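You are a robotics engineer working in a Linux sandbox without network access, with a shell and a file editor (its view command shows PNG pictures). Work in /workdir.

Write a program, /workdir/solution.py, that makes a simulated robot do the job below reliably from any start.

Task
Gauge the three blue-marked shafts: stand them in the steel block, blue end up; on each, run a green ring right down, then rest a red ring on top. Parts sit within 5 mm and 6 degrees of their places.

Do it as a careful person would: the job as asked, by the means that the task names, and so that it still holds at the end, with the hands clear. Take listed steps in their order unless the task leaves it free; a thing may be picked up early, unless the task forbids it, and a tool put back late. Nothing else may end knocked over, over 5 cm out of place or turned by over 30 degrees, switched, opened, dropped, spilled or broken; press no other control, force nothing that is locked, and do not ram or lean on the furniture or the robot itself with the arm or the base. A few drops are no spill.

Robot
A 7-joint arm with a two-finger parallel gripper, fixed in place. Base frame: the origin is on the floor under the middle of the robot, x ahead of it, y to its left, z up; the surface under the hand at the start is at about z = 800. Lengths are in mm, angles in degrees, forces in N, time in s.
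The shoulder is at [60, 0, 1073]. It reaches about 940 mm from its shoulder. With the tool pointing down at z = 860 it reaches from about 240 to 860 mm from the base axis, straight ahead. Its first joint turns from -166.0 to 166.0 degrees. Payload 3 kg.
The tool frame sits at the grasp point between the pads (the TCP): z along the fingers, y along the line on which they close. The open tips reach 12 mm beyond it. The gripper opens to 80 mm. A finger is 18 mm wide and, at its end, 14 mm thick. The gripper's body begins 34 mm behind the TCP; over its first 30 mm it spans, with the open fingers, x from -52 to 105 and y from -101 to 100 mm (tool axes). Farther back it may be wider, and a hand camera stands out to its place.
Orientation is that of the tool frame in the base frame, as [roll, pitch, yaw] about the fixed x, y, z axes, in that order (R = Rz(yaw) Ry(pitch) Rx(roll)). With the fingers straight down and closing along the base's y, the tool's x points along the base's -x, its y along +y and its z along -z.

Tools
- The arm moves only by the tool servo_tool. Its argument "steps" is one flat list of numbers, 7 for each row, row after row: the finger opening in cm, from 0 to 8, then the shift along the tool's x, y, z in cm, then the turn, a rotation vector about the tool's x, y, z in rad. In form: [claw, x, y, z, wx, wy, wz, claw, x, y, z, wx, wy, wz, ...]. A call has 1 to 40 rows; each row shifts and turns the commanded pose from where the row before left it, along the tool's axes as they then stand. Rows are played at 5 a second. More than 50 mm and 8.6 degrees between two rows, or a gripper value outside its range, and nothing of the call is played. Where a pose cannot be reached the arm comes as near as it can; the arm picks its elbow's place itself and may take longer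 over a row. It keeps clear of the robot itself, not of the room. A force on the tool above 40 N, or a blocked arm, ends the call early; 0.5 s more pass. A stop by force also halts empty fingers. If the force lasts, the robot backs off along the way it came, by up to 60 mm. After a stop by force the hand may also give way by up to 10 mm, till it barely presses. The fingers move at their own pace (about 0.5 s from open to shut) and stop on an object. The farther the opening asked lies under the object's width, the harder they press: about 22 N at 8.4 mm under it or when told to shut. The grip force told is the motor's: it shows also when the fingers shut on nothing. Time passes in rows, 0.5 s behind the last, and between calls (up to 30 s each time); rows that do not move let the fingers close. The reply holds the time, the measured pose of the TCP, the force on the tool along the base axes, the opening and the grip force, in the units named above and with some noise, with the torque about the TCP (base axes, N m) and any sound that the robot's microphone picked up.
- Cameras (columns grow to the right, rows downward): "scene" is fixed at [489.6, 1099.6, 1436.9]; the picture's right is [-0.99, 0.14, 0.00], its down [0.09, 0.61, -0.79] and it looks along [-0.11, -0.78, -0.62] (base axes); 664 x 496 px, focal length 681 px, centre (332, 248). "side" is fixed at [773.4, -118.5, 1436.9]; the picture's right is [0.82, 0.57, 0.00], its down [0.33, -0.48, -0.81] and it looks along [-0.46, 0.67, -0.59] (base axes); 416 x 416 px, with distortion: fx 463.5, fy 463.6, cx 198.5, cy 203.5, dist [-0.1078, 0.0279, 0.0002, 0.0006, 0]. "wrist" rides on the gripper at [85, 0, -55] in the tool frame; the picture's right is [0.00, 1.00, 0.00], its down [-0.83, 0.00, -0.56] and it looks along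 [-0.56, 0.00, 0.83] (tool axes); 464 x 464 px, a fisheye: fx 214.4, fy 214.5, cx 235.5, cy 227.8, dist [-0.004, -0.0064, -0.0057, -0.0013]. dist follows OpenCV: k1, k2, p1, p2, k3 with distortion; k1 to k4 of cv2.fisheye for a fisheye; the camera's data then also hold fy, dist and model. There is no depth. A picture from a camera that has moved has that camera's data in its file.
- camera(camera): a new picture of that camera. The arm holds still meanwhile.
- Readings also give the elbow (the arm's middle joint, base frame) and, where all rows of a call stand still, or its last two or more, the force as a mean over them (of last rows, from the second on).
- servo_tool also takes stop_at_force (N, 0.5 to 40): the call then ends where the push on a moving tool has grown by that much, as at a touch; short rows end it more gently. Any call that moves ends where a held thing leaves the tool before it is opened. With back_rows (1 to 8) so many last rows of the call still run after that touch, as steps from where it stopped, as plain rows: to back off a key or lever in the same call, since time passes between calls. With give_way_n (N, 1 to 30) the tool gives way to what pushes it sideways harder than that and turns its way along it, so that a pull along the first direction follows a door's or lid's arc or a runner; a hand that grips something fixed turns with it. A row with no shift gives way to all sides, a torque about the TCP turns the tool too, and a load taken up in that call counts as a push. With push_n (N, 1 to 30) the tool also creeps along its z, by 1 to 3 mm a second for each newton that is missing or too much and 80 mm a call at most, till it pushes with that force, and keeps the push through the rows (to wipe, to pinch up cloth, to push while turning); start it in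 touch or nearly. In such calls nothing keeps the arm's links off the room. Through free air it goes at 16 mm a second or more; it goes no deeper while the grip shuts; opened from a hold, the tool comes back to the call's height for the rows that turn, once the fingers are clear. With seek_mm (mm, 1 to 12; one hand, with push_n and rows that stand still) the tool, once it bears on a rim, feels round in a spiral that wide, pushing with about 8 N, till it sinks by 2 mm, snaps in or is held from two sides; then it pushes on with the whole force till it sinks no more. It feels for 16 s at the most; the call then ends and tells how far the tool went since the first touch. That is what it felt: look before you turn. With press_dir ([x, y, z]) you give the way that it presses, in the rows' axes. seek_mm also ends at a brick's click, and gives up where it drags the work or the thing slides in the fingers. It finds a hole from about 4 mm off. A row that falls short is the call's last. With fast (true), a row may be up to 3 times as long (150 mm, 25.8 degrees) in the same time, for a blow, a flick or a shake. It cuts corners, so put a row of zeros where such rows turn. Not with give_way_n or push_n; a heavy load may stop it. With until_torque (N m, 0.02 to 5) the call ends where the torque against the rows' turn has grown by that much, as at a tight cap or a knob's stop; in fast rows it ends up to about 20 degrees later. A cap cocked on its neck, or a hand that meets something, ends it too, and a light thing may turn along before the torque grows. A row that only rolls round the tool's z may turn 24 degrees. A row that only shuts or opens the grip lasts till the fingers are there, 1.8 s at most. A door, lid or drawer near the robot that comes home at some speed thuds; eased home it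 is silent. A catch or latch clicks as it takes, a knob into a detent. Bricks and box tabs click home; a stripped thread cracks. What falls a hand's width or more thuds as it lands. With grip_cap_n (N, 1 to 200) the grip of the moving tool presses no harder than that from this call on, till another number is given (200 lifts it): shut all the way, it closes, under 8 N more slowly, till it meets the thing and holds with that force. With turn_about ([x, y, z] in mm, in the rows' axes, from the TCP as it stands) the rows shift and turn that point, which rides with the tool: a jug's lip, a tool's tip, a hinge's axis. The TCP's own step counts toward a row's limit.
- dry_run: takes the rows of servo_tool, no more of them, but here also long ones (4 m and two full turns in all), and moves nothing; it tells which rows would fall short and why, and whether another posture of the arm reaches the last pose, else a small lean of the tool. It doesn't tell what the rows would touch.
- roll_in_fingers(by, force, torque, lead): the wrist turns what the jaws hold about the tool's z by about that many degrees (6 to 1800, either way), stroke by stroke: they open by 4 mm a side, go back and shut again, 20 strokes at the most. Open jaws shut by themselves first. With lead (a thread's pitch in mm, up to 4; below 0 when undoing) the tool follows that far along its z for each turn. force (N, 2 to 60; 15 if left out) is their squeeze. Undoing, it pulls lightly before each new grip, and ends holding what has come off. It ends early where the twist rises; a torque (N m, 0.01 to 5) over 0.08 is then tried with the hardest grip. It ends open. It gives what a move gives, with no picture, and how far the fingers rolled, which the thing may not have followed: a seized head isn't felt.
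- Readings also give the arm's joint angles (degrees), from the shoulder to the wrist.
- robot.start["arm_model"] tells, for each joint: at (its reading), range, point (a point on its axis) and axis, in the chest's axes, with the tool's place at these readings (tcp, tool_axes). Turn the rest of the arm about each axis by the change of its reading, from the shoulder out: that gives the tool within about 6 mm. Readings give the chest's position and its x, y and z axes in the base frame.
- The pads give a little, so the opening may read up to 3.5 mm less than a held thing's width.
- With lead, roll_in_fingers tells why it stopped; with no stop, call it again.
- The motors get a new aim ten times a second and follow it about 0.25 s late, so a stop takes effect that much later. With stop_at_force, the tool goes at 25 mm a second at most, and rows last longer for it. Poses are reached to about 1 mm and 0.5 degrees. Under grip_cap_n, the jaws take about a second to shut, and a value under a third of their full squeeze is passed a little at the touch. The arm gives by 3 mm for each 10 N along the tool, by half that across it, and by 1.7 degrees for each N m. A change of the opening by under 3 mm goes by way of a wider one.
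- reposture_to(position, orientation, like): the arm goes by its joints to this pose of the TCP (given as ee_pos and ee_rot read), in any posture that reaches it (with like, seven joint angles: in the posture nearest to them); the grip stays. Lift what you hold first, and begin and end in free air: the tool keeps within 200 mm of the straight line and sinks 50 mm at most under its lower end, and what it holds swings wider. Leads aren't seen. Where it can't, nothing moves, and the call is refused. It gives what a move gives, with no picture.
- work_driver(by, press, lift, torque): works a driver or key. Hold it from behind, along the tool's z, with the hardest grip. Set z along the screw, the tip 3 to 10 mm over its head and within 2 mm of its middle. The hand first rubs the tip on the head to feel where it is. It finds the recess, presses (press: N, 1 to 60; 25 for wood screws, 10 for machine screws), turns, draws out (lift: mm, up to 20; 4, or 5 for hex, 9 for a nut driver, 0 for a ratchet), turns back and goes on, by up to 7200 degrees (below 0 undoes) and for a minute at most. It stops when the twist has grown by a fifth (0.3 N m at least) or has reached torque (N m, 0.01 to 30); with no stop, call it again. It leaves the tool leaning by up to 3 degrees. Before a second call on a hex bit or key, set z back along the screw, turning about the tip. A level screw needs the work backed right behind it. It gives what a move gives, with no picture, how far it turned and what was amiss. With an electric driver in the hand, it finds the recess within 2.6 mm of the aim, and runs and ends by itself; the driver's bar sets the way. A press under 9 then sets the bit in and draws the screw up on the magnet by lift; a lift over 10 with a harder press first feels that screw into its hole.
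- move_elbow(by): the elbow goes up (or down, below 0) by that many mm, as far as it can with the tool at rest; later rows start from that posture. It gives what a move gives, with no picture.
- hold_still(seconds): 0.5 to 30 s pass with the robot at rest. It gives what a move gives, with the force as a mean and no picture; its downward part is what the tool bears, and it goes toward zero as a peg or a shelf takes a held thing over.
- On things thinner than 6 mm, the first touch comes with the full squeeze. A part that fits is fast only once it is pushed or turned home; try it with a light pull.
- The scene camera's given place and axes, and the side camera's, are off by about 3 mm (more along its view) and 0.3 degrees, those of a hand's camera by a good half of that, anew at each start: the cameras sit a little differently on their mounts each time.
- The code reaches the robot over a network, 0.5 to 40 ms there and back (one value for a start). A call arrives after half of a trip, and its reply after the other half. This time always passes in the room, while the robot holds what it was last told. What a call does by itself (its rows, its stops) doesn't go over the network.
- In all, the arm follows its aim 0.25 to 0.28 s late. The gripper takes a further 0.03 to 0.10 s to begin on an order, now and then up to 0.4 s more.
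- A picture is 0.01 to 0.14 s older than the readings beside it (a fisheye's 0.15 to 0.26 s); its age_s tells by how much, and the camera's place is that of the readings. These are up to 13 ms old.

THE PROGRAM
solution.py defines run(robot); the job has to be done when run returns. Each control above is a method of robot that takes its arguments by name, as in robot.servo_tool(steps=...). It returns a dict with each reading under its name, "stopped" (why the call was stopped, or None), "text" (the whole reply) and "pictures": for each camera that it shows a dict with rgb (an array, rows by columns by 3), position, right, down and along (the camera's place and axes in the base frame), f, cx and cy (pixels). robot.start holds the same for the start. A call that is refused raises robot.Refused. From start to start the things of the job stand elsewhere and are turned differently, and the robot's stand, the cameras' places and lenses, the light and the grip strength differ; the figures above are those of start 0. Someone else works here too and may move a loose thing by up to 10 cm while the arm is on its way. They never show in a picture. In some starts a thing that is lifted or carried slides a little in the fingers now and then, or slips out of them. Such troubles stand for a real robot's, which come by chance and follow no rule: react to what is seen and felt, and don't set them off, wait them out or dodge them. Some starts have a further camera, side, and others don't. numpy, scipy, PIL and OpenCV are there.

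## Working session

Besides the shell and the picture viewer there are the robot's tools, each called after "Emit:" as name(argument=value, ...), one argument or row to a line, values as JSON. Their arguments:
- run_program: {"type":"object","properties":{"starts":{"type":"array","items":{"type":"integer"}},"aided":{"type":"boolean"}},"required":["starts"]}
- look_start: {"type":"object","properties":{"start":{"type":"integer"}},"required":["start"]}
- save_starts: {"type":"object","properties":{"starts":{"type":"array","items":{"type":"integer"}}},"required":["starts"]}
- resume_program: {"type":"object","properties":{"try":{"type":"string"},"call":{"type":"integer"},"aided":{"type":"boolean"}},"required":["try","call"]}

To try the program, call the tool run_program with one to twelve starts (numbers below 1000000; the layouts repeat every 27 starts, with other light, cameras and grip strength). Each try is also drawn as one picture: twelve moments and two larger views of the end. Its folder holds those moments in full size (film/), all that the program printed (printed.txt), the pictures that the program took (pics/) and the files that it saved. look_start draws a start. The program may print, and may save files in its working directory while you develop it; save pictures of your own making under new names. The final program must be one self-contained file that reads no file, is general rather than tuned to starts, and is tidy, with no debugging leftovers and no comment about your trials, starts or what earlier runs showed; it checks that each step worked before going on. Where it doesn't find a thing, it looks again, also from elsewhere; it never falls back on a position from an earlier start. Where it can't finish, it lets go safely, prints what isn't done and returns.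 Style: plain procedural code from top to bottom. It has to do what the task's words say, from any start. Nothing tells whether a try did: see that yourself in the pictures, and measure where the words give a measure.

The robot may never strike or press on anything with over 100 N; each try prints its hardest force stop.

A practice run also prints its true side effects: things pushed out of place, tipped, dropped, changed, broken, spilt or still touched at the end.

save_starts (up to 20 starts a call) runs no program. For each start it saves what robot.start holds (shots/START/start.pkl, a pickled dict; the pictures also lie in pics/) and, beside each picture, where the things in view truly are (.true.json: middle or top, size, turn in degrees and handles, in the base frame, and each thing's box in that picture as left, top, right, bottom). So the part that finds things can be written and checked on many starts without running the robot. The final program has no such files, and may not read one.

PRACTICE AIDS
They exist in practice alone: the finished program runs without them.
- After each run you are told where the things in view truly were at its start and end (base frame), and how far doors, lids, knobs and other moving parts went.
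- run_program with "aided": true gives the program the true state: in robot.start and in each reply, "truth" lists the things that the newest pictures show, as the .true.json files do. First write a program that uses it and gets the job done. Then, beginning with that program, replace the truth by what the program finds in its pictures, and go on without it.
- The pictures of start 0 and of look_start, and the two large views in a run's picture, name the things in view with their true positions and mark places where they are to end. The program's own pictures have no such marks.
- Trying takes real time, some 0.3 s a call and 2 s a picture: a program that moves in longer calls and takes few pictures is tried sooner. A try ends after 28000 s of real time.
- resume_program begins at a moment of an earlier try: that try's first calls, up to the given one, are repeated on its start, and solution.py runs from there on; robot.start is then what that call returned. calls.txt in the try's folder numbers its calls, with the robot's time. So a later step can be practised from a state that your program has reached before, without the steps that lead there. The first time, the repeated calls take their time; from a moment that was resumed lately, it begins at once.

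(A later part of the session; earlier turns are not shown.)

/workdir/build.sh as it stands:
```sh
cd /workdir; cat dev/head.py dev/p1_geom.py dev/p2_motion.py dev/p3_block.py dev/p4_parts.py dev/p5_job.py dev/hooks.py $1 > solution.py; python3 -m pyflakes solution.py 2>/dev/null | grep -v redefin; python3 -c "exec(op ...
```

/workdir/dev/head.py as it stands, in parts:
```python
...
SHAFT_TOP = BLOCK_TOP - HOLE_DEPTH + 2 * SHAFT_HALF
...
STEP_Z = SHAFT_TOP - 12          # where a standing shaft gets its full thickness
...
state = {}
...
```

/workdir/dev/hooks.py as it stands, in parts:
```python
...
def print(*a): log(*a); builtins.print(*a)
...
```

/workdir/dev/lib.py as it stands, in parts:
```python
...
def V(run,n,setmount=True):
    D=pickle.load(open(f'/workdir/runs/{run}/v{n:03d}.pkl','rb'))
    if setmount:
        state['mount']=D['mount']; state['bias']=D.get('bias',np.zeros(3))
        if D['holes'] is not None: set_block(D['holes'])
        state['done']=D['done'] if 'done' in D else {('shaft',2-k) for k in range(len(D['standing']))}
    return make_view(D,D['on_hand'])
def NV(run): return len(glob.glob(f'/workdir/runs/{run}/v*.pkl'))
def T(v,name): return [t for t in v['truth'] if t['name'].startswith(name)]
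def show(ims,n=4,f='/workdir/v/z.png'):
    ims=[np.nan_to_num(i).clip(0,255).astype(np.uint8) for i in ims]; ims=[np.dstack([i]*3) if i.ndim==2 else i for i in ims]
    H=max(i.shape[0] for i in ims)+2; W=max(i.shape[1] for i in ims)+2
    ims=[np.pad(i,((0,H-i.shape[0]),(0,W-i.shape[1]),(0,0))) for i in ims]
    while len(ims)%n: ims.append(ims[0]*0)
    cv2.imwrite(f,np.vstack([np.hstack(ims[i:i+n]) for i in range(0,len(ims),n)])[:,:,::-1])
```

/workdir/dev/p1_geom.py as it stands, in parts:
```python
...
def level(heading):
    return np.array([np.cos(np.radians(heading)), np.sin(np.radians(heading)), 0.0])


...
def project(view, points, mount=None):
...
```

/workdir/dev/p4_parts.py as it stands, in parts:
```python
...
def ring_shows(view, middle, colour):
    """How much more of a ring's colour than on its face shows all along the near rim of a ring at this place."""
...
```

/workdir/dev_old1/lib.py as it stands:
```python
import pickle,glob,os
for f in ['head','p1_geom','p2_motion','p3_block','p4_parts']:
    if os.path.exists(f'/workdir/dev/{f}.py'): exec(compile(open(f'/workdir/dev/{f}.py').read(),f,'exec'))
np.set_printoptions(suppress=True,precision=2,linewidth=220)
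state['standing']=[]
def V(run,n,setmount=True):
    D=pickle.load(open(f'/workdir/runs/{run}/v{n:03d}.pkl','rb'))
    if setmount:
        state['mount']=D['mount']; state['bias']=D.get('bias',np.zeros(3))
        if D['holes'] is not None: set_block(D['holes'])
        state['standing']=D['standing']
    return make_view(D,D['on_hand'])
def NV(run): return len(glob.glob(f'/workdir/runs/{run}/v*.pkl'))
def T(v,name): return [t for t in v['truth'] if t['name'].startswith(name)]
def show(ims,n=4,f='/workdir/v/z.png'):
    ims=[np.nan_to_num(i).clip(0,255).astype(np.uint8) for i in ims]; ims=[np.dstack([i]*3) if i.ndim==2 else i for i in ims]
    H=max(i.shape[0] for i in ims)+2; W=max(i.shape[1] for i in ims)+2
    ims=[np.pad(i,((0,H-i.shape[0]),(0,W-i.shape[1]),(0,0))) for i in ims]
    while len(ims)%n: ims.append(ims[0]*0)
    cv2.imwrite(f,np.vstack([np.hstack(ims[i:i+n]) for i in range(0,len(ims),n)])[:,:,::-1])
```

```bash
cd /workdir && cat dev/p3_block.py dev/p4_parts.py
```

```text
# ---------------------------------------------------------------- finding the block

def ray(view, point):
    return unit(point - camera_pose(view)[0])


def fit_dark_disc(view, centre, radius):
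    """Middle of a dark round opening in a level face, as this view has it; None if there is none."""
    spokes, radii = circle(32), np.arange(radius - 2.5, radius + 2.5, 0.1)
    for _ in range(4):
        grey = sample(view, centre + spokes[:, None] * radii[:, None]).mean(-1)
        if np.isnan(grey).any():
            return None
        rise = np.gradient(cv2.GaussianBlur(np.log(grey.clip(0) + 40), (0, 0), 2, sigmaY=0.5), axis=1)
        rim = radii[rise.argmax(1)]
        fit = least_squares(lambda x: spokes[:, :2] @ x[:2] + x[2] - rim, [0, 0, radius], loss="cauchy", f_scale=0.3)
        centre = centre + [*fit.x[:2], 0]
    return centre if np.mean(abs(fit.fun) < 0.5) > 0.7 and abs(fit.x[2] - radius) < 1.2 else None


def find_hole_rows(view, centre, half, step=1.5):
    """Rows of three holes in a smooth top, as (score, holes), the best first."""
    grid = plan_grid([centre[0], centre[1], BLOCK_TOP], half, step)
    core = cv2.GaussianBlur(sample(view, grid).mean(-1), (0, 0), 2 / step)
    around = round_about(core, 11 / step)
    dark = np.nan_to_num((2 * around.min(0) - around.mean(0) - core) / (around.mean(0) + 10))
    rows, cols = (index[:150] for index in peaks(dark, 0.08, int(12 / step)))
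    spots, depth = grid[rows, cols], dark[rows, cols]
    found = []
    for i, j in np.argwhere(np.triu(abs(np.linalg.norm(spots[:, None] - spots, axis=-1) - 2 * HOLE_PITCH) < 9)):
        off = np.linalg.norm(spots - (spots[i] + spots[j]) / 2, axis=1)
        k = off.argmin()
        if off[k] < 3:
            along = unit(spots[j] - spots[i])
            lanes = np.array([-20, -13, 13, 20])[:, None, None] * np.cross(UP, along)
            top = sample(view, spots[k] + lanes + np.arange(-76, 77, 2)[:, None] * along).mean(-1)
            rough = np.nanmean(abs(top[:, 3:] - top[:, :-3])) / np.nanmean(top)
            found.append((depth[[i, j, k]].min() / (1 + (rough / 0.04) ** 2), spots[[i, k, j]]))
    return sorted(found, key=lambda row: -row[0])


def set_block(holes):
    """Keeps the holes from the robot's right to its left, and the heading square to their row."""
    if np.cross(holes[1], holes[2] - holes[0])[2] < 0:
        holes = holes[::-1]
    along = unit((holes[2] - holes[0]) * [1, 1, 0])
    state.update(holes=holes, along=along, normal=bearing(along) - 90)


def measure_block():
    """Looks at the holes from several sides, and fits their places and the hand camera's mount."""
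    seen, offsets = [], []
    for aside, turn, tilt, dip, distance in [(70, 0, 0, 75, 160), (40, 75, -25, 90, 140), (0, 60, 45, 45, 150),
                                             (0, 0, 25, 60, 125), (-70, 0, 0, 70, 135), (-20, -70, 0, 70, 130)]:
        travel(aim_at(state["holes"][1] + aside * state["along"], state["normal"] + turn, tilt, dip, distance))
        view = look()
        offsets.append(view["eye"] - in_room(CAMERA))
        rows = find_hole_rows(view, state["holes"][1], 100, 0.75)
        if rows and not seen:
            set_block(rows[0][1])
        for spot in rows[0][1] if rows else state["holes"]:
            middle = fit_dark_disc(view, spot, 4.5)
            if middle is not None:
                index = np.linalg.norm(state["holes"] - middle, axis=1).argmin()
                seen.append((view, index, project(view, middle)[0]))
    if len(seen) < 9:
        return False
    state["bias"] = np.mean(offsets, 0)

    def holes_of(x):
        return x[:3] + np.outer([-1, 0, 1], level(x[3])) * HOLE_PITCH

    def misses(x):
        pixels = [(project(view, holes_of(x)[index], x[4:])[0] - pixel) / 0.3 for view, index, pixel in seen]
        return np.r_[np.arcsinh(np.ravel(pixels)), x[4:7] / 1.5, x[7:] / 0.0025, (x[2] - BLOCK_TOP) / 0.4]

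    fit = least_squares(misses, np.r_[state["holes"][1], bearing(state["along"]), state["mount"]], x_scale="jac")
    if np.median(abs(fit.fun)) > 1.6:
        return False
    state["mount"] = fit.x[4:]
    set_block(holes_of(np.r_[fit.x[:2], BLOCK_TOP, fit.x[3]]))
    state["low things"].append((state["holes"][1], state["along"], 90, 34))
    return True


def find_block():
    """Tries the best rows of holes in the first pictures, then sweeps the bench with the hand camera."""
    views = [make_view(picture, name == "wrist") for name, picture in state["robot"].start["pictures"].items()]
    for azimuth in (45, 5, 85, None):
        rows = sorted((row for view in views for row in find_hole_rows(view, [350, 100], 800)), key=lambda row: -row[0])
        for score, holes in rows[:3]:
            if score > 0.1 and 350 < np.linalg.norm(holes[1][:2]) < 1000:
                set_block(holes)
                if measure_block():
                    return
        if azimuth is not None:
            travel(make_pose(560 * level(azimuth) + SAFE_Z * UP, azimuth, 0))
            views = [look(), look("scene")]
    raise Setback("the steel block was not found")


# ---------------------------------------------------------------- finding shafts and rings

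def greenness(colours):
    return (colours[..., 1] - colours[..., 0]) / (colours[..., 1] + colours[..., 0] + 20)


def blueness(colours):
    return (colours[..., 2] - colours[..., :2].max(-1)) / (colours[..., 2] + 20)


def crossing(sights):
    """The point nearest to some (view, point on its ray), and the farthest that a ray passes by."""
    across = [np.eye(3) - np.outer(ray(view, point), ray(view, point)) for view, point in sights]
    point = np.linalg.solve(sum(across), sum(a @ p for a, (_, p) in zip(across, sights)))
    return point, max(np.linalg.norm(a @ (point - p)) for a, (_, p) in zip(across, sights))


def nearest_to_ray(spots, view, point):
    return min(spots, key=lambda spot: np.linalg.norm(np.cross(spot - point, ray(view, spot))), default=None)


def on_standing_shaft(view, point, *heights):
    """Whether what the view shows at this point lies at one of these heights on a standing shaft."""
    places = [np.array([*state["holes"][index][:2], z]) for part, index in state["done"] if part == "shaft" for z in heights]
    return any(np.linalg.norm(np.cross(point - place, ray(view, point))) < 15 for place in places)


def find_marks(view, grid):
    """Middles of the patches on a grid of points that look like a shaft's blue mark."""
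    right, down = grid[0, 1] - grid[0, 0], grid[1, 0] - grid[0, 0]
    step = np.linalg.norm(right)
    blue = (np.nan_to_num(blueness(sample(view, grid))) > 0.2).astype(np.uint8)
    blue = cv2.morphologyEx(blue, cv2.MORPH_OPEN, np.ones((2 * int(2 / step) + 1,) * 2, np.uint8))
    _, _, stats, middles = cv2.connectedComponentsWithStats(blue)
    return [grid[0, 0] + middle @ [right, down] for stat, middle in zip(stats[1:], middles[1:])
            if 70 < stat[4] * step ** 2 < 600 and max(stat[2:4]) * step < 45]


def mark_near(view, point, half):
    """The blue mark that this view shows nearest to a point, or None."""
    sight, t = ray(view, point), np.arange(-half, half, 0.4)
    right = unit(np.cross(sight, view["axes"][1]))
    grid = point + t[:, None] * right + t[:, None, None] * np.cross(sight, right)
    return nearest_to_ray(find_marks(view, grid), view, point)


def ridge(view, mark, ways, stations=np.arange(20, 216, 5)):
    """How much a steel rod shows behind the mark, for each way that its blue end may point."""
    axis = mark - ways[:, None] * stations[:, None]
    across = unit(np.cross(ways[:, None], ray(view, axis)))
    steel = view["img"].min(-1)
    lanes = [sample(view, axis + t * across, steel) for t in (-8, -3.5, -1.2, 1.2, 3.5, 8)]
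    body = np.mean(lanes[1:5], 0)
    return np.nan_to_num(((body - np.maximum(lanes[0], lanes[5])) / (body + 20)).clip(-0.1, 0.4)).mean(1)


def find_shafts(view, centre, half):
    """Lying shafts, as (mark, way that the blue end points)."""
    found, ways = [], circle(360)
    for mark in find_marks(view, plan_grid([*centre[:2], ON_REST], half, 1.0)):
        score = ridge(view, mark, ways)
        if score.max() > 0.12 and not on_standing_shaft(view, mark, MARK_Z):
            found.append((mark, ways[score.argmax()]))
    return found


def find_rings(view, centre, half):
    """Rings that lie flat with their faces at about the centre's height, as (colour, middle of the face)."""
    grid = plan_grid(centre, half, 1.0)
    core = cv2.GaussianBlur(sample(view, grid).mean(-1), (0, 0), 1.8)
    face = round_about(core, 9).mean(0)
    found = []
    for spot in grid[peaks(np.nan_to_num((face - core) / (face + 10)), 0.2, 13)][:500]:
        colours = sample(view, spot + circle(24)[:, None] * np.array([0, 2.5, 7.5, 10, 14.5, 24])[:, None])
        if np.isnan(colours[:, :5]).any():
            continue
        grey, green = colours.mean(-1), greenness(colours)
        face_tint, outside = np.median(green[:, 2:4]), np.median(np.nan_to_num(green[:, 5]))
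        low, rim, high = np.percentile(green[:, 4], [25, 50, 75])
        if (grey[:, :2].mean() > 0.66 * np.percentile(grey[:, 2:4].max(1), 20) or face_tint > 0.12
                or np.percentile(abs(green[:, 2:4] - face_tint), 85) > 0.15 or np.median(blueness(colours[:, 4])) > 0.1):
            continue
        if rim > max(face_tint + 0.07, 0.04) and low > face_tint + 0.02:
            found.append(("green", spot))
        elif rim < min(max(face_tint, outside) - 0.09, face_tint, -0.08) and high < -0.02:
            found.append(("red", spot))
    return found


def mat_mask(view):
    """1 where a picture shows the bench's green mat."""
    if "mat" not in view:
        logs = np.log(cv2.GaussianBlur(view["img"], (0, 0), 1) + 8)
        tint = logs[..., [0, 2]] - logs[..., [1]]
        green = (tint[..., 0] < -0.25) & (tint[..., 1] < -0.08)
        usual = np.median(tint[green], 0) if green.sum() > 2000 else np.nan
        view["mat"] = (green & (abs(tint - usual) < [0.2, 0.13]).all(-1)).astype(np.float32)
    return view["mat"]


def seen_free(points):
    """Which points have been seen against the mat, or lie over a thing known to be lower."""
    free = np.zeros(points.shape[:-1], bool)
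    for view in state["views"]:
        free |= sample(view, points, mat_mask(view)) > 0.8
    for middle, way, length, width in state["low things"]:
        offset = points - middle
        over = (abs(offset @ way) < length) & (abs(offset @ np.cross(UP, way)) < width)
        free |= over & (offset[..., 2] > 0)
    return free



def loose_rings(view):
    """Rings that lie about, as (colour, middle of the face, whether it has mat round it)."""
    found = []
    for colour, spot in find_rings(view, [*state["holes"][1][:2], BENCH + 2 * RING_HALF], 480):
        on_mat = np.nan_to_num(sample(view, spot + 28 * circle(24)[None], mat_mask(view))).mean() > 0.3
        if (np.linalg.norm(spot - state["holes"][1]) < (520 if on_mat else 260)
                and not on_standing_shaft(view, spot, BLOCK_TOP + 2 * RING_HALF, SHAFT_TOP)):
            found.append((colour, spot, on_mat))
    return found


# ---------------------------------------------------------------- seeing what is done

def hole_is_empty(view, hole):
    grey = sample(view, hole + np.array([1, 11])[:, None, None] * circle(16)).mean(-1)
    return 2 * grey[1].min() - grey[1].mean() - grey[0].mean() > 0.1 * grey[1].mean()


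def mark_is_up(view, hole):
    """Whether a blue mark, with bare steel under it, shows where a seated shaft has it."""
    side = unit(np.cross(ray(view, hole), UP))
    points = hole + (MARK_Z - BLOCK_TOP + np.arange(-36, 7, 2))[:, None, None] * UP + np.arange(-3, 4)[:, None] * side
    blue = blueness(sample(view, points))
    return bool(((np.median(blue[-7:], 0) > 0.2) & (np.median(blue[:8], 0) < 0.12)).any())


def ring_shows(view, middle, colour):
    """How much more of a ring's colour than on its face shows all along the near rim of a ring at this place."""
    toward = bearing(camera_pose(view)[0] - middle)

    def tints(radius, heights, angles):
        points = middle + np.reshape(heights, (-1, 1, 1)) * UP + radius * np.array([level(toward + a) for a in angles])
        return (greenness(sample(view, points)) * (1 if colour == "green" else -1)).max(0)

    rim = np.percentile(tints(16, [-2, 0, 2], range(-40, 41, 5)), 20)
    return np.nan_to_num(rim - max(0, np.median(tints(9, [RING_HALF], range(-130, 131, 20)))))


def ring_on_top(view, hole, colour):
    """The height of the middle of a ring of this colour at the top of a shaft, or None."""
    heights = np.arange(STEP_Z - 3, SHAFT_TOP + 10)
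    shows = np.array([ring_shows(view, np.array([*hole[:2], z]), colour) for z in heights])
    return np.average(heights, weights=(shows - 0.7 * shows.max()).clip(0)) if shows.max() > 0.16 else None
```

```bash
cd /workdir && cat dev/p5_job.py
```

```text
def lookout(forward, aside, z, turn=0):
    place = state["holes"][1] + forward * level(state["normal"]) + aside * state["along"]
    state["opening"] = 80
    travel(*with_room([make_pose([*place[:2], z], state["normal"] + turn, 0)]))
    return look()


def inspect():
    """Looks at the block and notes what is done; looks from elsewhere too before it strikes a step off."""
    seen, empty, state["perched"] = set(), set(), {}
    for forward, aside in [(-120, 0), (-140, 45), (-100, -45)]:
        view = state["overview"] = lookout(forward, aside, SAFE_Z)
        for index, hole in enumerate(state["holes"]):
            if hole_is_empty(view, hole):
                empty.add(index)
            elif mark_is_up(view, hole):
                seen.add(("shaft", index))
            if ring_shows(view, hole + RING_HALF * UP, "green") > 0.1:
                seen.add(("green", index))
            for colour in ("green", "red"):
                height = ring_on_top(view, hole, colour)
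                if height and colour == "red" and height < STEP_Z + RING_HALF + 4:
                    seen.add((colour, index))
                elif height:
                    state["perched"][colour, index] = height
        log("   inspect", "missing", state["done"] - seen, "extra", seen - state["done"], empty, state["perched"])
        if state["done"] <= seen:
            break
    standing = {index for part, index in state["done"] | seen if part == "shaft"} - empty
    state["done"] = {("shaft", index) for index in standing} | {step for step in seen if step[1] in standing}
    note(state["robot"].move_elbow(by=300))


# ---------------------------------------------------------------- picking up and putting down

def lookouts():
    """Yields views of the bench round the block, from one place after another."""
    yield state["overview"]
    for place in [(-130, 0, 1010), (-110, 200, 980), (-110, -200, 980)]:
        yield lookout(*place)
    yield look("scene")
    for place in [(60, 0, SAFE_Z), (-200, 0, SAFE_Z, 90), (-200, 0, SAFE_Z, -90)]:
        yield lookout(*place)


def times_tried(point):
    return sum(np.linalg.norm((point - other)[:2]) < 20 for other in state["tried"])


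def holding(width):
    return abs(state["gap"] - width) < 3.5


def lower_to(goal):
    """Comes straight down to a pose; False if something is in the way."""
    if follow(between([pose(), at_height(goal, goal[2] + 14)], 6), stop_at_force=8):
        shift((goal[:3] - state["p"]) * [1, 1, 0], (goal[2] - state["p"][2]) * UP, STILL, pace=3, stop_at_force=6)
    return state["p"][2] < goal[2] + 2.5


def take(grasp, width):
    """Comes down to a grasp and shuts the fingers on a thing of this width."""
    if not lower_to(grasp):
        state["blocked"].append(grasp)
        raise Setback("something is in the way of the hand")
    set_fingers(0)
    state["trail"] = [pose()]
    look()  # DEV
    if not holding(width):
        raise Setback("the fingers did not get hold of the part")


def lift(width):
    here = pose()
    follow([within_reach(q) for q in between([here, at_height(here, here[2] + 14)], 5)
            + between([at_height(here, here[2] + 14), at_height(here, min(here[2] + 70, SAFE_Z))], 15)])
    check_grip(width)


def check_grip(width):
    if not holding(width):
        raise Setback("the part slipped out of the fingers")


def withdraw():
    """Takes whatever the hand still holds back the way it came, lets go of it there and rises."""
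    if state["opening"] == 0:
        if state["gap"] > 4:
            source, *rows = state["trail"]
            here = pose()
            rows = rows[:1 + np.argmin([np.linalg.norm(q - here) for q in rows])] if rows else []
            rows = [q for q in rows[::-1] if np.linalg.norm(q - source) > 20]
            if rows:
                follow(between([here, rows[0]], 10) + rows)
            if np.linalg.norm(state["p"] - source[:3]) < 60:
                lower_to(source)
            else:
                shift((BENCH + 12 - state["p"][2]) * UP, pace=5, stop_at_force=5)
        set_fingers(state["gap"] + 13, grip_cap_n=200)
    rise()


def measure_shaft(mark, way):
    """Looks at a lying shaft from two places; gives its middle and the way of its blue end, or None."""
    sights, side = [], unit(np.cross(UP, way))
    side *= np.sign(side @ (mark - state["holes"][1]))
    state["opening"] = 80
    for place in with_room([make_pose(mark - 45 * way + aside * side + 120 * UP, bearing(way), -20) for aside in (70, 0)]):
        travel(place)
        view = look()
        mark = mark_near(view, mark, 30 if sights else 60)
        if mark is None:
            return None
        sights.append((view, mark))
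    mark, miss = crossing(sights)
    if miss > 1.5 or not BENCH < mark[2] < BENCH + 90:
        return None
    best = np.array([bearing(way), 0.0])
    for span in (20, 3, 0.6):
        angles = best + np.stack(np.meshgrid(*[np.linspace(-span, span, 21)] * 2), -1).reshape(-1, 2)
        ways = np.array([frame(heading, pitch + 90)[:, 2] for heading, pitch in angles])
        score = sum(ridge(view, mark, ways) for view, _ in sights)
        best = angles[score.argmax()]
    log("   shaft", mark, miss, best, score.max())
    if score.max() < 0.24:
        return None
    for height in (ON_REST, BENCH + 5):
        if abs(mark[2] - height) < 2.5 and abs(best[1]) < 3:
            mark = mark + ray(view, mark) * (height - mark[2]) / ray(view, mark)[2]
            headings = best[0] + np.linspace(-1.5, 1.5, 61)
            best = [headings[ridge(view, mark, np.array([level(h) for h in headings])).argmax()], 0]
    way = frame(best[0], best[1] + 90)[:, 2]
    return mark - MARK * way, way


def pick_shaft():
    """Takes up the lying shaft nearest to the block; gives its plain tip and its way in the tool's axes."""
    for view in lookouts():
        shafts = find_shafts(view, state["holes"][1], 480)
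        shafts.sort(key=lambda s: (times_tried(s[0]) // 3, -(s[0] - MARK * s[1]) @ level(state["normal"])))
        for mark, way in shafts:
            state["tried"].append(mark)
            found = measure_shaft(mark, way)
            if found is None:
                break
            middle, way = found
            pitch = np.degrees(np.arcsin(way[2]))
            grasp = make_pose([*middle[:2], max(middle[2] + 1, BENCH + 16)], bearing(way), SHAFT_TILT - 90 + pitch)
            state["opening"] = 24
            travel(at_height(grasp, grasp[2] + 70))
            if ridge(look(), middle + MARK * way, way[None], np.arange(70, 216, 5))[0] < 0.12:
                raise Setback("the shaft is no longer where it was")
            take(grasp, 10)
            held = in_hand(middle - SHAFT_HALF * way) * [1, 0, 1], unit(state["R"].T @ way * [1, 0, 1])
            lift(10)
            return held
    raise Setback("no loose shaft was found")


def bore_near(view, colour, spot, half):
    """The middle of the face of the ring of this colour that the view shows nearest to a spot, or None."""
    found = nearest_to_ray([face for c, face in find_rings(view, spot, half) if c == colour], view, spot)
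    return None if found is None else fit_dark_disc(view, found, 5.1)


def measure_ring(colour, spot):
    """Looks at a ring from two places; gives its middle, or None."""
    sights, heading = [], bearing(spot)
    state["opening"] = 80
    for place in with_room([make_pose(spot + 25 * level(heading) + aside * level(heading + 90) + 125 * UP, heading, 0)
                            for aside in (35, -35)]):
        travel(place)
        view = look()
        spot = bore_near(view, colour, spot, 45 if sights else 70)
        if spot is None:
            return None
        sights.append((view, spot))
    face, miss = crossing(sights)
    log("   ring", face, miss)
    if miss > 1.5 or not BENCH + 6 < face[2] < BENCH + 55:
        return None
    if face[2] < BENCH + 2 * RING_HALF + 1.5:
        face = np.mean([p + ray(v, p) * (BENCH + 9.5 - p[2]) / ray(v, p)[2] for v, p in sights], 0)
    return face + (0.5 - RING_HALF) * UP


def ring_grasp(middle, heading, tilt):
    """The pose with the fingertips just over what the ring lies on."""
    t = np.radians(tilt)
    height = 12 * np.cos(t) + 9 * abs(np.sin(t)) + 1.2 - RING_HALF
    return make_pose(middle + height * (UP - np.clip(np.tan(t), -0.33, 0.33) * level(heading)), heading, tilt)


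def over_shaft(index, tilt):
    """The pose over a shaft's top, turned a little away from its neighbours."""
    return make_pose([*state["holes"][index][:2], SHAFT_TOP + 34], state["normal"] + 19 * (1 - index), tilt)


def can_thread(tilt):
    return tilt > -1 and all(arm_at(over_shaft(index, tilt))[4] < MAX_REACH for index in range(3))


def plan_grasp(middle, points, tilts=(0, 9, 18, 27, -18, -27, -36)):
    """The best grasp of a ring and its cost: clear of the obstacles, over free bench, fit for threading."""
    underside = np.array([[x, y, high[2]] for low, high in hand_boxes(RING_OPENING)[:5]
                          for x in np.linspace(low[0] - 5, high[0] + 5, 4)
                          for y in np.linspace(low[1] - 3, high[1] + 3, 2 + int((high[1] - low[1]) / 15))])
    grasps, costs = [], []
    for tilt in tilts:
        unfit = not can_thread(tilt)
        for turn in range(-105, 196, 15):
            grasp = ring_grasp(middle, bearing(middle) + turn, tilt)
            column = [within_reach(at_height(grasp, grasp[2] + z)) for z in (0, 55, 125, 195)]
            room = clearance(column, points, RING_OPENING)
            bend, reach = arm_at(at_height(grasp, grasp[2] + 40))[3:]
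            blocked = sum(np.linalg.norm(q[:2] - grasp[:2]) < 15 and abs(wrap(q[3] - grasp[3])) < 35 for q in state["blocked"])
            grasps.append(grasp)
            costs.append(0.04 * abs(tilt) + 0.008 * abs(turn) + 6 * unfit + 0.04 * max(0, 25 - room) ** 2 + 20 * blocked
                         + 0.5 * max(0, reach - MAX_REACH + 8) + 0.2 * max(0, 5 - bend))
    places = np.array([grasp[:3] + underside @ frame(*grasp[3:]).T for grasp in grasps])
    places[..., 2] = np.maximum(places[..., 2] - 4, middle[2] - 2)
    costs = np.array(costs) + 0.5 * (~seen_free(places)).sum(1)
    return grasps[costs.argmin()], costs.min()


def take_ring(colour, middle, **choice):
    """Takes up a measured ring; gives its middle in the tool's axes and the tool's tilt."""
    grasp, cost = plan_grasp(middle, obstacles(), **choice)
    log("   ring grasp", grasp, cost)
    if cost > 60:
        raise Setback("there is no room to grip the %s ring" % colour)
    state["opening"] = RING_OPENING
    travel(at_height(grasp, grasp[2] + 100))
    view, face = look(), middle + RING_HALF * UP
    if not any(np.linalg.norm(spot - face) < 4 for _, spot in find_rings(view, face, 40)):
        raise Setback("the %s ring is no longer where it was" % colour)
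    take(grasp, 32)
    held = in_hand(middle) * [1, 0, 1], grasp[4]
    lift(32)
    return held


def set_aside(tilt):
    """Lays the held ring on open mat near by, where it can be gripped with the shafts standing."""
    grid = plan_grid([*state["holes"][1][:2], BENCH + RING_HALF], 400, 4)
    mat = np.nan_to_num(sample(state["overview"], grid, mat_mask(state["overview"]))) > 0.5
    free = 4 * cv2.distanceTransform(np.pad(mat, 1).astype(np.uint8), cv2.DIST_L2, 5)[1:-1, 1:-1]
    from_row = np.linalg.norm(grid[..., None, :] - state["holes"], axis=-1).min(-1)
    merit = (100 - 0.02 * np.linalg.norm(grid - state["p"], axis=-1) - 0.3 * (55 - free).clip(0)
             - 0.15 * (190 - from_row).clip(0) - 0.1 * (abs(np.linalg.norm(grid[..., :2], axis=-1) - 560) - 200).clip(0))
    spots = grid[peaks((merit * (free > 28)).astype(np.float32), 1, 15)][:3]
    if not len(spots):
        raise Setback("there is no free place for a ring")
    plans = [plan_grasp(spot, obstacles(), [tilt]) for spot in spots]
    goal = min(enumerate(plans), key=lambda plan: plan[0] + plan[1][1])[1][0]
    log("   set aside", goal, [p[1] for p in plans], spots.tolist())
    glide(at_height(pose(), max(state["p"][2], BLOCK_TOP + 85)))
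    travel(at_height(goal, BLOCK_TOP + 85))
    check_grip(32)
    if not lower_to(goal) and state["p"][2] > goal[2] + 9:
        raise Setback("something is in the way of the ring")
    set_fingers(RING_OPENING)
    rise()


def pick_ring(colour):
    """Takes up a loose ring of this colour, the one nearest to the block first."""
    for view in lookouts():
        spots = [(times_tried(spot) // 2, not on_mat, np.linalg.norm(spot - state["holes"][1]), *spot)
                 for c, spot, on_mat in loose_rings(view) if c == colour]
        for spot in np.reshape(sorted(spots), (-1, 6))[:3, 3:]:
            state["tried"].append(spot)
            middle = measure_ring(colour, spot)
            if middle is not None:
                return take_ring(colour, middle)
    raise Setback("no loose %s ring was found" % colour)


def retake_ring(index, height):
    """Grips a ring that has stuck at the very top of a shaft."""
    tilt = next(tilt for tilt in (0, 9, 18, 27) if can_thread(tilt) or tilt == 27)
    middle = np.array([*state["holes"][index][:2], height])
    state["opening"] = 42
    travel(over_shaft(index, tilt))
    take(ring_grasp(middle - UP, over_shaft(index, tilt)[3], tilt), 32)
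    return in_hand(middle) * [1, 0, 1], tilt


def make_room():
    """Moves away the rings that could not be gripped any more once the shafts stand."""
    finished = obstacles([(part, index) for part in ("shaft", "green", "red") for index in range(3)])
    for _ in range(8):
        try:
            state["overview"] = lookout(-130, 0, 1010)
            for mark, way in find_shafts(state["overview"], state["holes"][1], 480):
                state["low things"].append((mark - MARK * way + 7 * UP, way, SHAFT_HALF, 22))
            near = [(colour, spot, spot - RING_HALF * UP) for colour, spot, on_mat in loose_rings(state["overview"])
                    if on_mat and times_tried(spot) < 2 and np.linalg.norm(state["holes"] - spot, axis=1).min() < 180]
            log("   near", [(c, s.round(), plan_grasp(m, finished)[1].round(1), plan_grasp(m, obstacles())[1].round(1)) for c, s, m in near])
            colour, spot = next(((colour, spot) for colour, spot, middle in near
                                 if plan_grasp(middle, finished)[1] > plan_grasp(middle, obstacles())[1] + 2), (None, None))
            if colour is None:
                return
            state["tried"].append(spot)
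            middle = measure_ring(colour, spot)
            if middle is not None:
                set_aside(take_ring(colour, middle, tilts=(0, 9, 18))[1])
        except Setback as reason:
            print("Moving a ring aside:", reason)
            withdraw()


# ---------------------------------------------------------------- putting together

def work_down(point, hole, goal, play, spread, force, tries):
    """Lowers a held point over a hole to below the goal height; after each touch it tries the likeliest place left."""
    spots = plan_grid(STILL, 3 * spread + play, 0.1)
    chance = np.exp(-0.5 * (spots ** 2).sum(-1) / spread ** 2)
    for _ in range(tries):
        likely = cv2.GaussianBlur(chance, (0, 0), 7 * play)
        way = hole + spots[np.unravel_index(likely.argmax(), likely.shape)] - in_room(point)
        shift(3 * UP, way * [1, 1, 0], STILL, (goal - 6 - in_room(point)[2]) * UP, pace=1.6, stop_at_force=force)
        landed = in_room(point)
        log("   feel", landed - hole * [1, 1, 0])
        if landed[2] < goal or state["gap"] < 4:
            break
        chance *= 1 - 0.85 * np.exp(-(((hole + spots - landed)[..., :2] ** 2).sum(-1) / play ** 2) ** 2)
    return landed[2] < goal


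def find_tip(tip, hole):
    """Where the held shaft's tip is now: its height by a touch on the block, the rest by its outline beside the hole."""
    ahead, side = level(pose()[3]), level(pose()[3] + 90)
    shift((hole[2] + 12 - in_room(tip)[2]) * UP, pace=5)
    shift((hole + 13 * side - in_room(tip)) * [1, 1, 0], -24 * UP, pace=1.6, stop_at_force=4)
    touch = state["p"][2]
    shift(6 * UP, STILL, STILL, pace=5)
    view = look()
    places = np.array([*in_room(tip)[:2], hole[2] + state["p"][2] - touch]) + np.reshape(
        np.arange(-10, 14, 0.2)[:, None, None] * ahead + np.arange(-2, 2.1, 0.2)[:, None] * side, (-1, 1, 3))
    spokes = np.array([level(pose()[3] + angle) for angle in range(110, 251, 10)])
    grey = np.log(40 + np.array([sample(view, places + radius * spokes).mean(-1) for radius in (3, 4.2, 5.8, 7)]).clip(0))
    found = places[np.nan_to_num(grey[2:].min(0) - grey[:2].max(0)).mean(1).argmax(), 0] - CHAMFER * ahead
    seen = fit_dark_disc(view, hole, 4.5)
    log("   tip", touch, (found - in_room(tip)) @ np.c_[ahead, side, UP], seen is not None and (hole - seen) @ np.c_[ahead, side])
    tip = in_hand(found if seen is None else found + hole - seen)
    shift((hole - in_room(tip)) * [1, 1, 0], STILL, pace=4)
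    return tip


def seat_shaft(tip, hole, tries):
    """Works the tip into the hole and pushes the shaft home; if it stops short, it is let right itself first."""
    if not work_down(tip, hole, hole[2] - 8, 0.5, 0.8, 4, tries):
        return False
    shift((hole[2] - HOLE_DEPTH - 3 - in_room(tip)[2]) * UP, pace=2, stop_at_force=7)
    log("   depth", in_room(tip) - hole)
    if in_room(tip)[2] > hole[2] - HOLE_DEPTH + 1.5:
        set_fingers(16)
        set_fingers(0)
        shift(-HOLE_DEPTH * UP, pace=2, stop_at_force=7)
        log("   depth", in_room(tip) - hole)
    return True


def stand_shaft(index):
    hole, normal = state["holes"][index], state["normal"]
    tip, up = pick_shaft()
    tilt = np.degrees(np.arctan2(-up[0], -up[2]))
    over = max((make_pose(hole + 40 * UP - frame(normal + turn, tilt) @ tip, normal + turn, tilt) for turn in (50, 0, -50)),
               key=lambda q: min(15, room_along([at_height(q, q[2] - 70)])))
    glide(at_height(pose(), SAFE_Z), make_pose(at_height(over, SAFE_Z)[:3] - 130 * level(normal), normal + 90, tilt - 90),
          at_height(over, SAFE_Z) - [*(50 * level(over[3])), 0, 0], over)
    check_grip(10)
    look()  # DEV
    shift((hole[2] + 6 - in_room(tip)[2]) * UP, pace=4, stop_at_force=4)
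    for tries in (3, 5, 5, 8):
        if seat_shaft(tip, hole, tries):
            break
        check_grip(10)
        tip = find_tip(tip, hole)
    else:
        raise Setback("the shaft does not go into its hole")
    check_grip(10)
    set_fingers(34)
    state["done"].add(("shaft", index))
    rise()


def run_down(middle, index):
    """Guides a threaded ring down its shaft in a light grip, with the hand swung out of the shaft's way."""
    set_fingers(0, grip_cap_n=3)
    centre, heading = in_room(middle), state["normal"] + 35 * (1 - index)
    turns = np.linspace(pose()[3:], make_pose(centre, heading, RING_TILT)[3:], 16)[1:]
    if follow([make_pose(centre - frame(*turn) @ middle, *turn) for turn in turns]):
        top = make_pose([*state["holes"][index][:2], centre[2]] - frame(heading, RING_TILT) @ middle, heading, RING_TILT)
        follow(between([pose(), at_height(top, top[2] - 10), at_height(top, BLOCK_TOP + 40)], 6), stop_at_force=8)
    log("   let go at", in_room(middle) - state["holes"][index])
    look()  # DEV


def place_ring(colour, index):
    hole = state["holes"][index]
    height = state["perched"].get((colour, index))
    middle, tilt = retake_ring(index, height) if height else pick_ring(colour)
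    if not height and not can_thread(tilt):
        return set_aside(tilt)
    bottom = middle - RING_HALF * frame(0, tilt).T @ UP
    if not height:
        over = over_shaft(index, tilt)
        over[:2] -= (frame(*over[3:]) @ middle)[:2]
        glide(at_height(pose(), SAFE_Z), over)
        check_grip(32)
        look()  # DEV
        shift((SHAFT_TOP + 8 - in_room(bottom)[2]) * UP, pace=4, stop_at_force=4)
    if colour == "green":
        threaded = work_down(bottom, hole, STEP_Z - 5, 0.6, 0.9, 7, 20)
    else:
        threaded = any(work_down(bottom, hole, STEP_Z + 2, 1.6, spread, 4, tries) or in_room(bottom)[2] < SHAFT_TOP - 3
                       for spread, tries in [(1.0, 4), (1.8, 12)])
    check_grip(32)
    if not threaded:
        raise Setback("the ring does not go onto its shaft")
    if colour == "green":
        run_down(middle, index)
    set_fingers(42, grip_cap_n=200)
    state["done"].add((colour, index))
    rise()


def open_steps():
    steps = [("shaft", index) for index in (2, 1, 0)] + [(colour, index) for colour in ("green", "red") for index in range(3)]
    return [step for step in steps if step not in state["done"]]


def describe(part, index):
    return "%s at the %s hole" % (part if part == "shaft" else part + " ring", ("right", "middle", "left")[index])


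def gauge_shafts():
    """Does the steps in their order, and lets a look at the block decide which one is next."""
    needs, tries = {"green": "shaft", "red": "green"}, []
    while True:
        inspect()
        steps = [(part, index) for part, index in open_steps() if tries.count((part, index)) < TRIES
                 and (part == "shaft" or (needs[part], index) in state["done"])]
        if not steps:
            return
        part, index = steps[0]
        tries.append(steps[0])
        try:
            stand_shaft(index) if part == "shaft" else place_ring(part, index)
        except Setback as reason:
            print("%s: %s" % (describe(part, index), reason))
            withdraw()


def run(robot):
    state.clear()
    state.update({"robot": robot, "opening": 80, "mount": np.zeros(6), "bias": np.zeros(3), "done": set(),
                  "views": [], "low things": [], "trail": [], "tried": [], "blocked": []})
    note(robot.start)
    try:
        find_block()
        make_room()
        gauge_shafts()
    except (Setback, robot.Refused) as reason:
        print("Stopped:", reason)
    for step in open_steps():
        print("Not done:", describe(*step))
```

```bash
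cd /workdir && cat dev/hooks.py dev/t_insp.py dev/lib.py dev/lg.sh; ls; ls runs 2>/dev/null | tail -30
```

```text
# ---- development hooks (not part of the final program)
import pickle, sys, traceback
np.set_printoptions(suppress=True, precision=2, linewidth=220)
DEV = {"n": 0, "truth": {}}
import builtins
def log(*a):
    with open("log.txt", "a") as f: builtins.print(*a, file=f)
def print(*a): log(*a); builtins.print(*a)
def look(camera="wrist"):
    r = state["robot"].camera(camera=camera); P = r["pictures"][camera]
    if r.get("truth") is not None: DEV["last"] = r["truth"]
    who = sys._getframe(1).f_code.co_name
    D = dict(P, p=state["p"], R=state["R"], truth=r.get("truth"), mount=state["mount"], bias=state["bias"], who=who, gap=state["gap"], on_hand=camera == "wrist", holes=state.get("holes"), done=set(state["done"]))
    pickle.dump(D, open("v%03d.pkl" % DEV["n"], "wb")); log("[pic %d %s %s]" % (DEV["n"], camera, who)); DEV["n"] += 1
    for t in r.get("truth") or []:
        c = np.array(t["centre"])
        if np.linalg.norm(c - state["p"]) < 60 and state["gap"] < 34 and ("ring" in t["name"] or "marked" in t["name"]): log("      truly in hand", t["name"], in_hand(c).round(1), c, t["yaw"], t["tilt"], t["foot_top_z"])
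    view = make_view(P, camera == "wrist")
    if view["on_hand"]: state["views"] = state["views"][-39:] + [view]
    return view
_note = note
KNOWN = {'time_s','ee_pos','ee_rot','wrist_force','torque','finger_gap','finger_force','joint angles','stopped','text','pictures','elbow','chest position','chest axes','truth','arm_model',"joints allow a turn about the tool's z of",'mean force'}
def note(r):
    _note(r); DEV["c"] = DEV.get("c", -1) + 1
    f = sys._getframe(1); names = []
    while f and len(names) < 5: names.append(f.f_code.co_name); f = f.f_back
    log("  t%.0f c%d" % (r["time_s"], DEV["c"] + DEV["n"]), "<".join(n for n in names if n not in ("play", "run", "<module>"))[:44], pose().round(1), "F", state["force"], "gap", r["finger_gap"], [int(a) for a in r["joint angles"]], (r["stopped"] or "")[:60], [(k, str(r[k])[:90]) for k in r if k not in KNOWN and not k.startswith("stopped")] or "")
    return r
def truth(name): return [t for t in DEV.get("last", []) if t["name"].startswith(name)]
exec(open('/workdir/dev/lib.py').read())
import sys,collections
S=collections.defaultdict(list)
for run in sorted(os.path.basename(r) for a in sys.argv[1:] for r in glob.glob('/workdir/runs/'+a)):
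    for n in range(NV(run)):
        v=V(run,n)
        if v['who']!='lookout' or not v['truth'] or v['p'][2]<1085 or np.linalg.norm((v['p']-state['holes'][1])[:2])>160 or (v['p']-state['holes'][1])@level(state['normal'])>-60: continue
        for i,h in enumerate(state['holes']):
            at=lambda nm,lo,hi:[t for t in T(v,nm) if np.linalg.norm(np.array(t['centre'][:2])-h[:2])<6 and lo<t['centre'][2]<hi]
            sh,g,r=bool(at('blue',900,960)),bool(at('green',838,850)),at('red',1040,1070)
            key=(run,n,i)
            S['empty',sh].append((float(hole_is_empty(v,h)),key)); S['mark',sh].append((float(mark_is_up(v,h)),key))
            S['green foot',g].append((ring_shows(v,h+5*UP,'green'),key))
            hs=np.arange(STEP_Z - 3, SHAFT_TOP + 10)
            if sh:
                S['red top',bool(r)].append((max(ring_shows(v,np.array([*h[:2],z]),'red') for z in hs),key))
                S['green top',bool(at('green',1040,1070))].append((max(ring_shows(v,np.array([*h[:2],z]),'green') for z in hs),key))
            if r: S['red height',True].append((ring_on_top(v,h,'red') or 0,key)); S['red tilt',True].append((r[0]['tilt'],key))
for k in sorted(S):
    a=sorted(S[k]); print(k,len(a),np.percentile([x[0] for x in a],[0,5,50,95,100]),a[0][1],a[-1][1])
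import pickle,glob,os
for f in ['head','p1_geom','p2_motion','p3_block','p4_parts','p5_job']:
    if os.path.exists(f'/workdir/dev/{f}.py'): exec(compile(open(f'/workdir/dev/{f}.py').read(),f,'exec'))
np.set_printoptions(suppress=True,precision=2,linewidth=220)
state.update({'done':set(),'mount':np.zeros(6),'bias':np.zeros(3),'views':[],'low things':[],'blocked':[],'tried':[],'trail':[],'opening':80})
def log(*a): print(*a)
def V(run,n,setmount=True):
    D=pickle.load(open(f'/workdir/runs/{run}/v{n:03d}.pkl','rb'))
    if setmount:
        state['mount']=D['mount']; state['bias']=D.get('bias',np.zeros(3))
        if D['holes'] is not None: set_block(D['holes'])
        state['done']=D['done'] if 'done' in D else {('shaft',2-k) for k in range(len(D['standing']))}
    return make_view(D,D['on_hand'])
def NV(run): return len(glob.glob(f'/workdir/runs/{run}/v*.pkl'))
def T(v,name): return [t for t in v['truth'] if t['name'].startswith(name)]
def show(ims,n=4,f='/workdir/v/z.png'):
    ims=[np.nan_to_num(i).clip(0,255).astype(np.uint8) for i in ims]; ims=[np.dstack([i]*3) if i.ndim==2 else i for i in ims]
    H=max(i.shape[0] for i in ims)+2; W=max(i.shape[1] for i in ims)+2
    ims=[np.pad(i,((0,H-i.shape[0]),(0,W-i.shape[1]),(0,0))) for i in ims]
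    while len(ims)%n: ims.append(ims[0]*0)
    cv2.imwrite(f,np.vstack([np.hstack(ims[i:i+n]) for i in range(0,len(ims),n)])[:,:,::-1])
#!/bin/sh
grep -v "^  t" runs/$1/log.txt | sed -e 's/np.float64//g; s/array//g; s/      truly in hand/   TIH/; s/blue-marked //; s/ ring gauge//' | python3 -c "
import sys,re
out=''
for l in sys.stdin:
    l=l.rstrip()
    if l.startswith('[pic'):
        out+='['+l.split()[1]+']'; continue
    if l.startswith('   inspect ['):
        a,b=l[11:].split(' expected '); a=eval(a[:a.index(']')+1]); b=eval(b)
        l='   inspect missing %s extra %s'%(set(b)-set(a),set(a)-set(b))
    if l.startswith('   feel') :
        out+=' f'+re.sub(' +',' ',l[7:]); continue
    print(out+re.sub(' +',' ',l)[:170]); out=''
"
build.sh
dev
dev_old1
e1.py
e2.py
e3.py
e4.py
e5.py
e6.py
e7.py
k2.py
k3.py
kin.py
mont.py
pics
runs
shots
solution.py
start0
summ.py
v
view.py
vis0.py
xlib.py
014_start17
014_start19
014_start26
014_start5
015_start2
016_start2
017_start34
017_start44
017_start51
017_start59
018_start34
018_start44
019_start34
020_start2
020_start34
020_start44
020_start51
021_start51
022_start51
023_start51
024_start51
025_start51
026_start51
027_start34
028_start2
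028_start44
028_start51
029_start2
029_start44
029_start51
```

```bash
cd /workdir && sh build.sh && cat > dev/t_top.py <<'EOF'
exec(open('/workdir/dev/lib.py').read())
import sys
R=[]
for run in sorted(os.path.basename(r) for a in sys.argv[1:] for r in glob.glob('/workdir/runs/'+a)):
    for n in range(NV(run)):
        v=V(run,n)
        if v['who']!='lookout' or not v['truth'] or v['p'][2]<1085 or np.linalg.norm((v['p']-state['holes'][1])[:2])>160 or (v['p']-state['holes'][1])@level(state['normal'])>-60: continue
        for i,h in enumerate(state['holes']):
            at=lambda nm,lo,hi:[t for t in T(v,nm) if np.linalg.norm(np.array(t['centre'][:2])-h[:2])<6 and lo<t['centre'][2]<hi]
            if not at('blue',900,960): continue
            hs=np.arange(STEP_Z - 3, SHAFT_TOP + 10)
            s=max(ring_shows(v,np.array([*h[:2],z]),'green') for z in hs)
            px=project(v,np.array([*h[:2],1052.]))[0]
            x,y=px.astype(int)
            im=cv2.resize(np.pad(v['img'],((60,60),(60,60),(0,0)))[y:y+120,x:x+120],None,fx=2,fy=2)
            R.append((s,run,n,i,im,bool(at('red',1040,1070))))
R.sort(key=lambda r:-r[0])
for r in R[:8]: print(r[:4],r[5])
show([r[4] for r in R[:8]]+[r[4] for r in R if r[5]][::9][:8],4)
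EOF
python3 dev/t_top.py '020*' '029*'
```

```text
(np.float32(0.22563317), '020_start51', 77, 1) True
(np.float32(0.22214472), '020_start34', 76, 0) True
(np.float32(0.21990013), '020_start51', 67, 0) True
(np.float32(0.21976212), '020_start44', 59, 0) True
(np.float32(0.21927473), '020_start44', 85, 1) True
(np.float32(0.21820477), '020_start44', 127, 0) True
(np.float32(0.21710713), '020_start51', 66, 0) True
(np.float32(0.21535328), '020_start44', 72, 0) True
```

View /workdir/v/z.png

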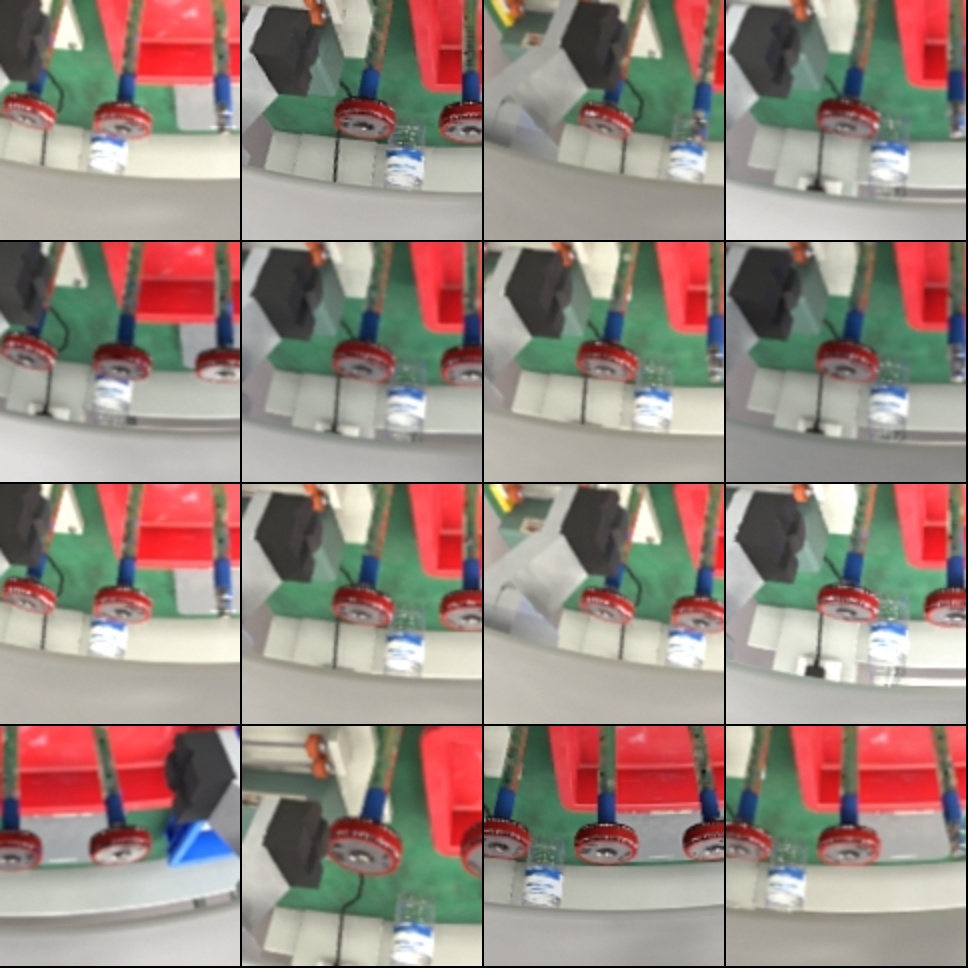

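```bash
cd /workdir && cat >> dev/t_top.py <<'EOF'
print([(round(float(r[0]),2),)+r[1:4] for r in R if not r[5]][:12])
show([r[4] for r in R if not r[5]][:8],4)
EOF
python3 dev/t_top.py '020*' '029*' '017*' '018*' | tail -1
```

```text
[(0.19, '020_start51', 52, 0), (0.17, '020_start34', 76, 2), (0.17, '020_start51', 39, 0), (0.17, '020_start34', 37, 2), (0.17, '020_start34', 64, 0), (0.16, '020_start34', 70, 2), (0.16, '020_start34', 43, 2), (0.16, '020_start34', 57, 2), (0.16, '020_start34', 64, 2), (0.15, '020_start34', 70, 1), (0.15, '020_start34', 31, 2), (0.15, '020_start34', 43, 1)]
```

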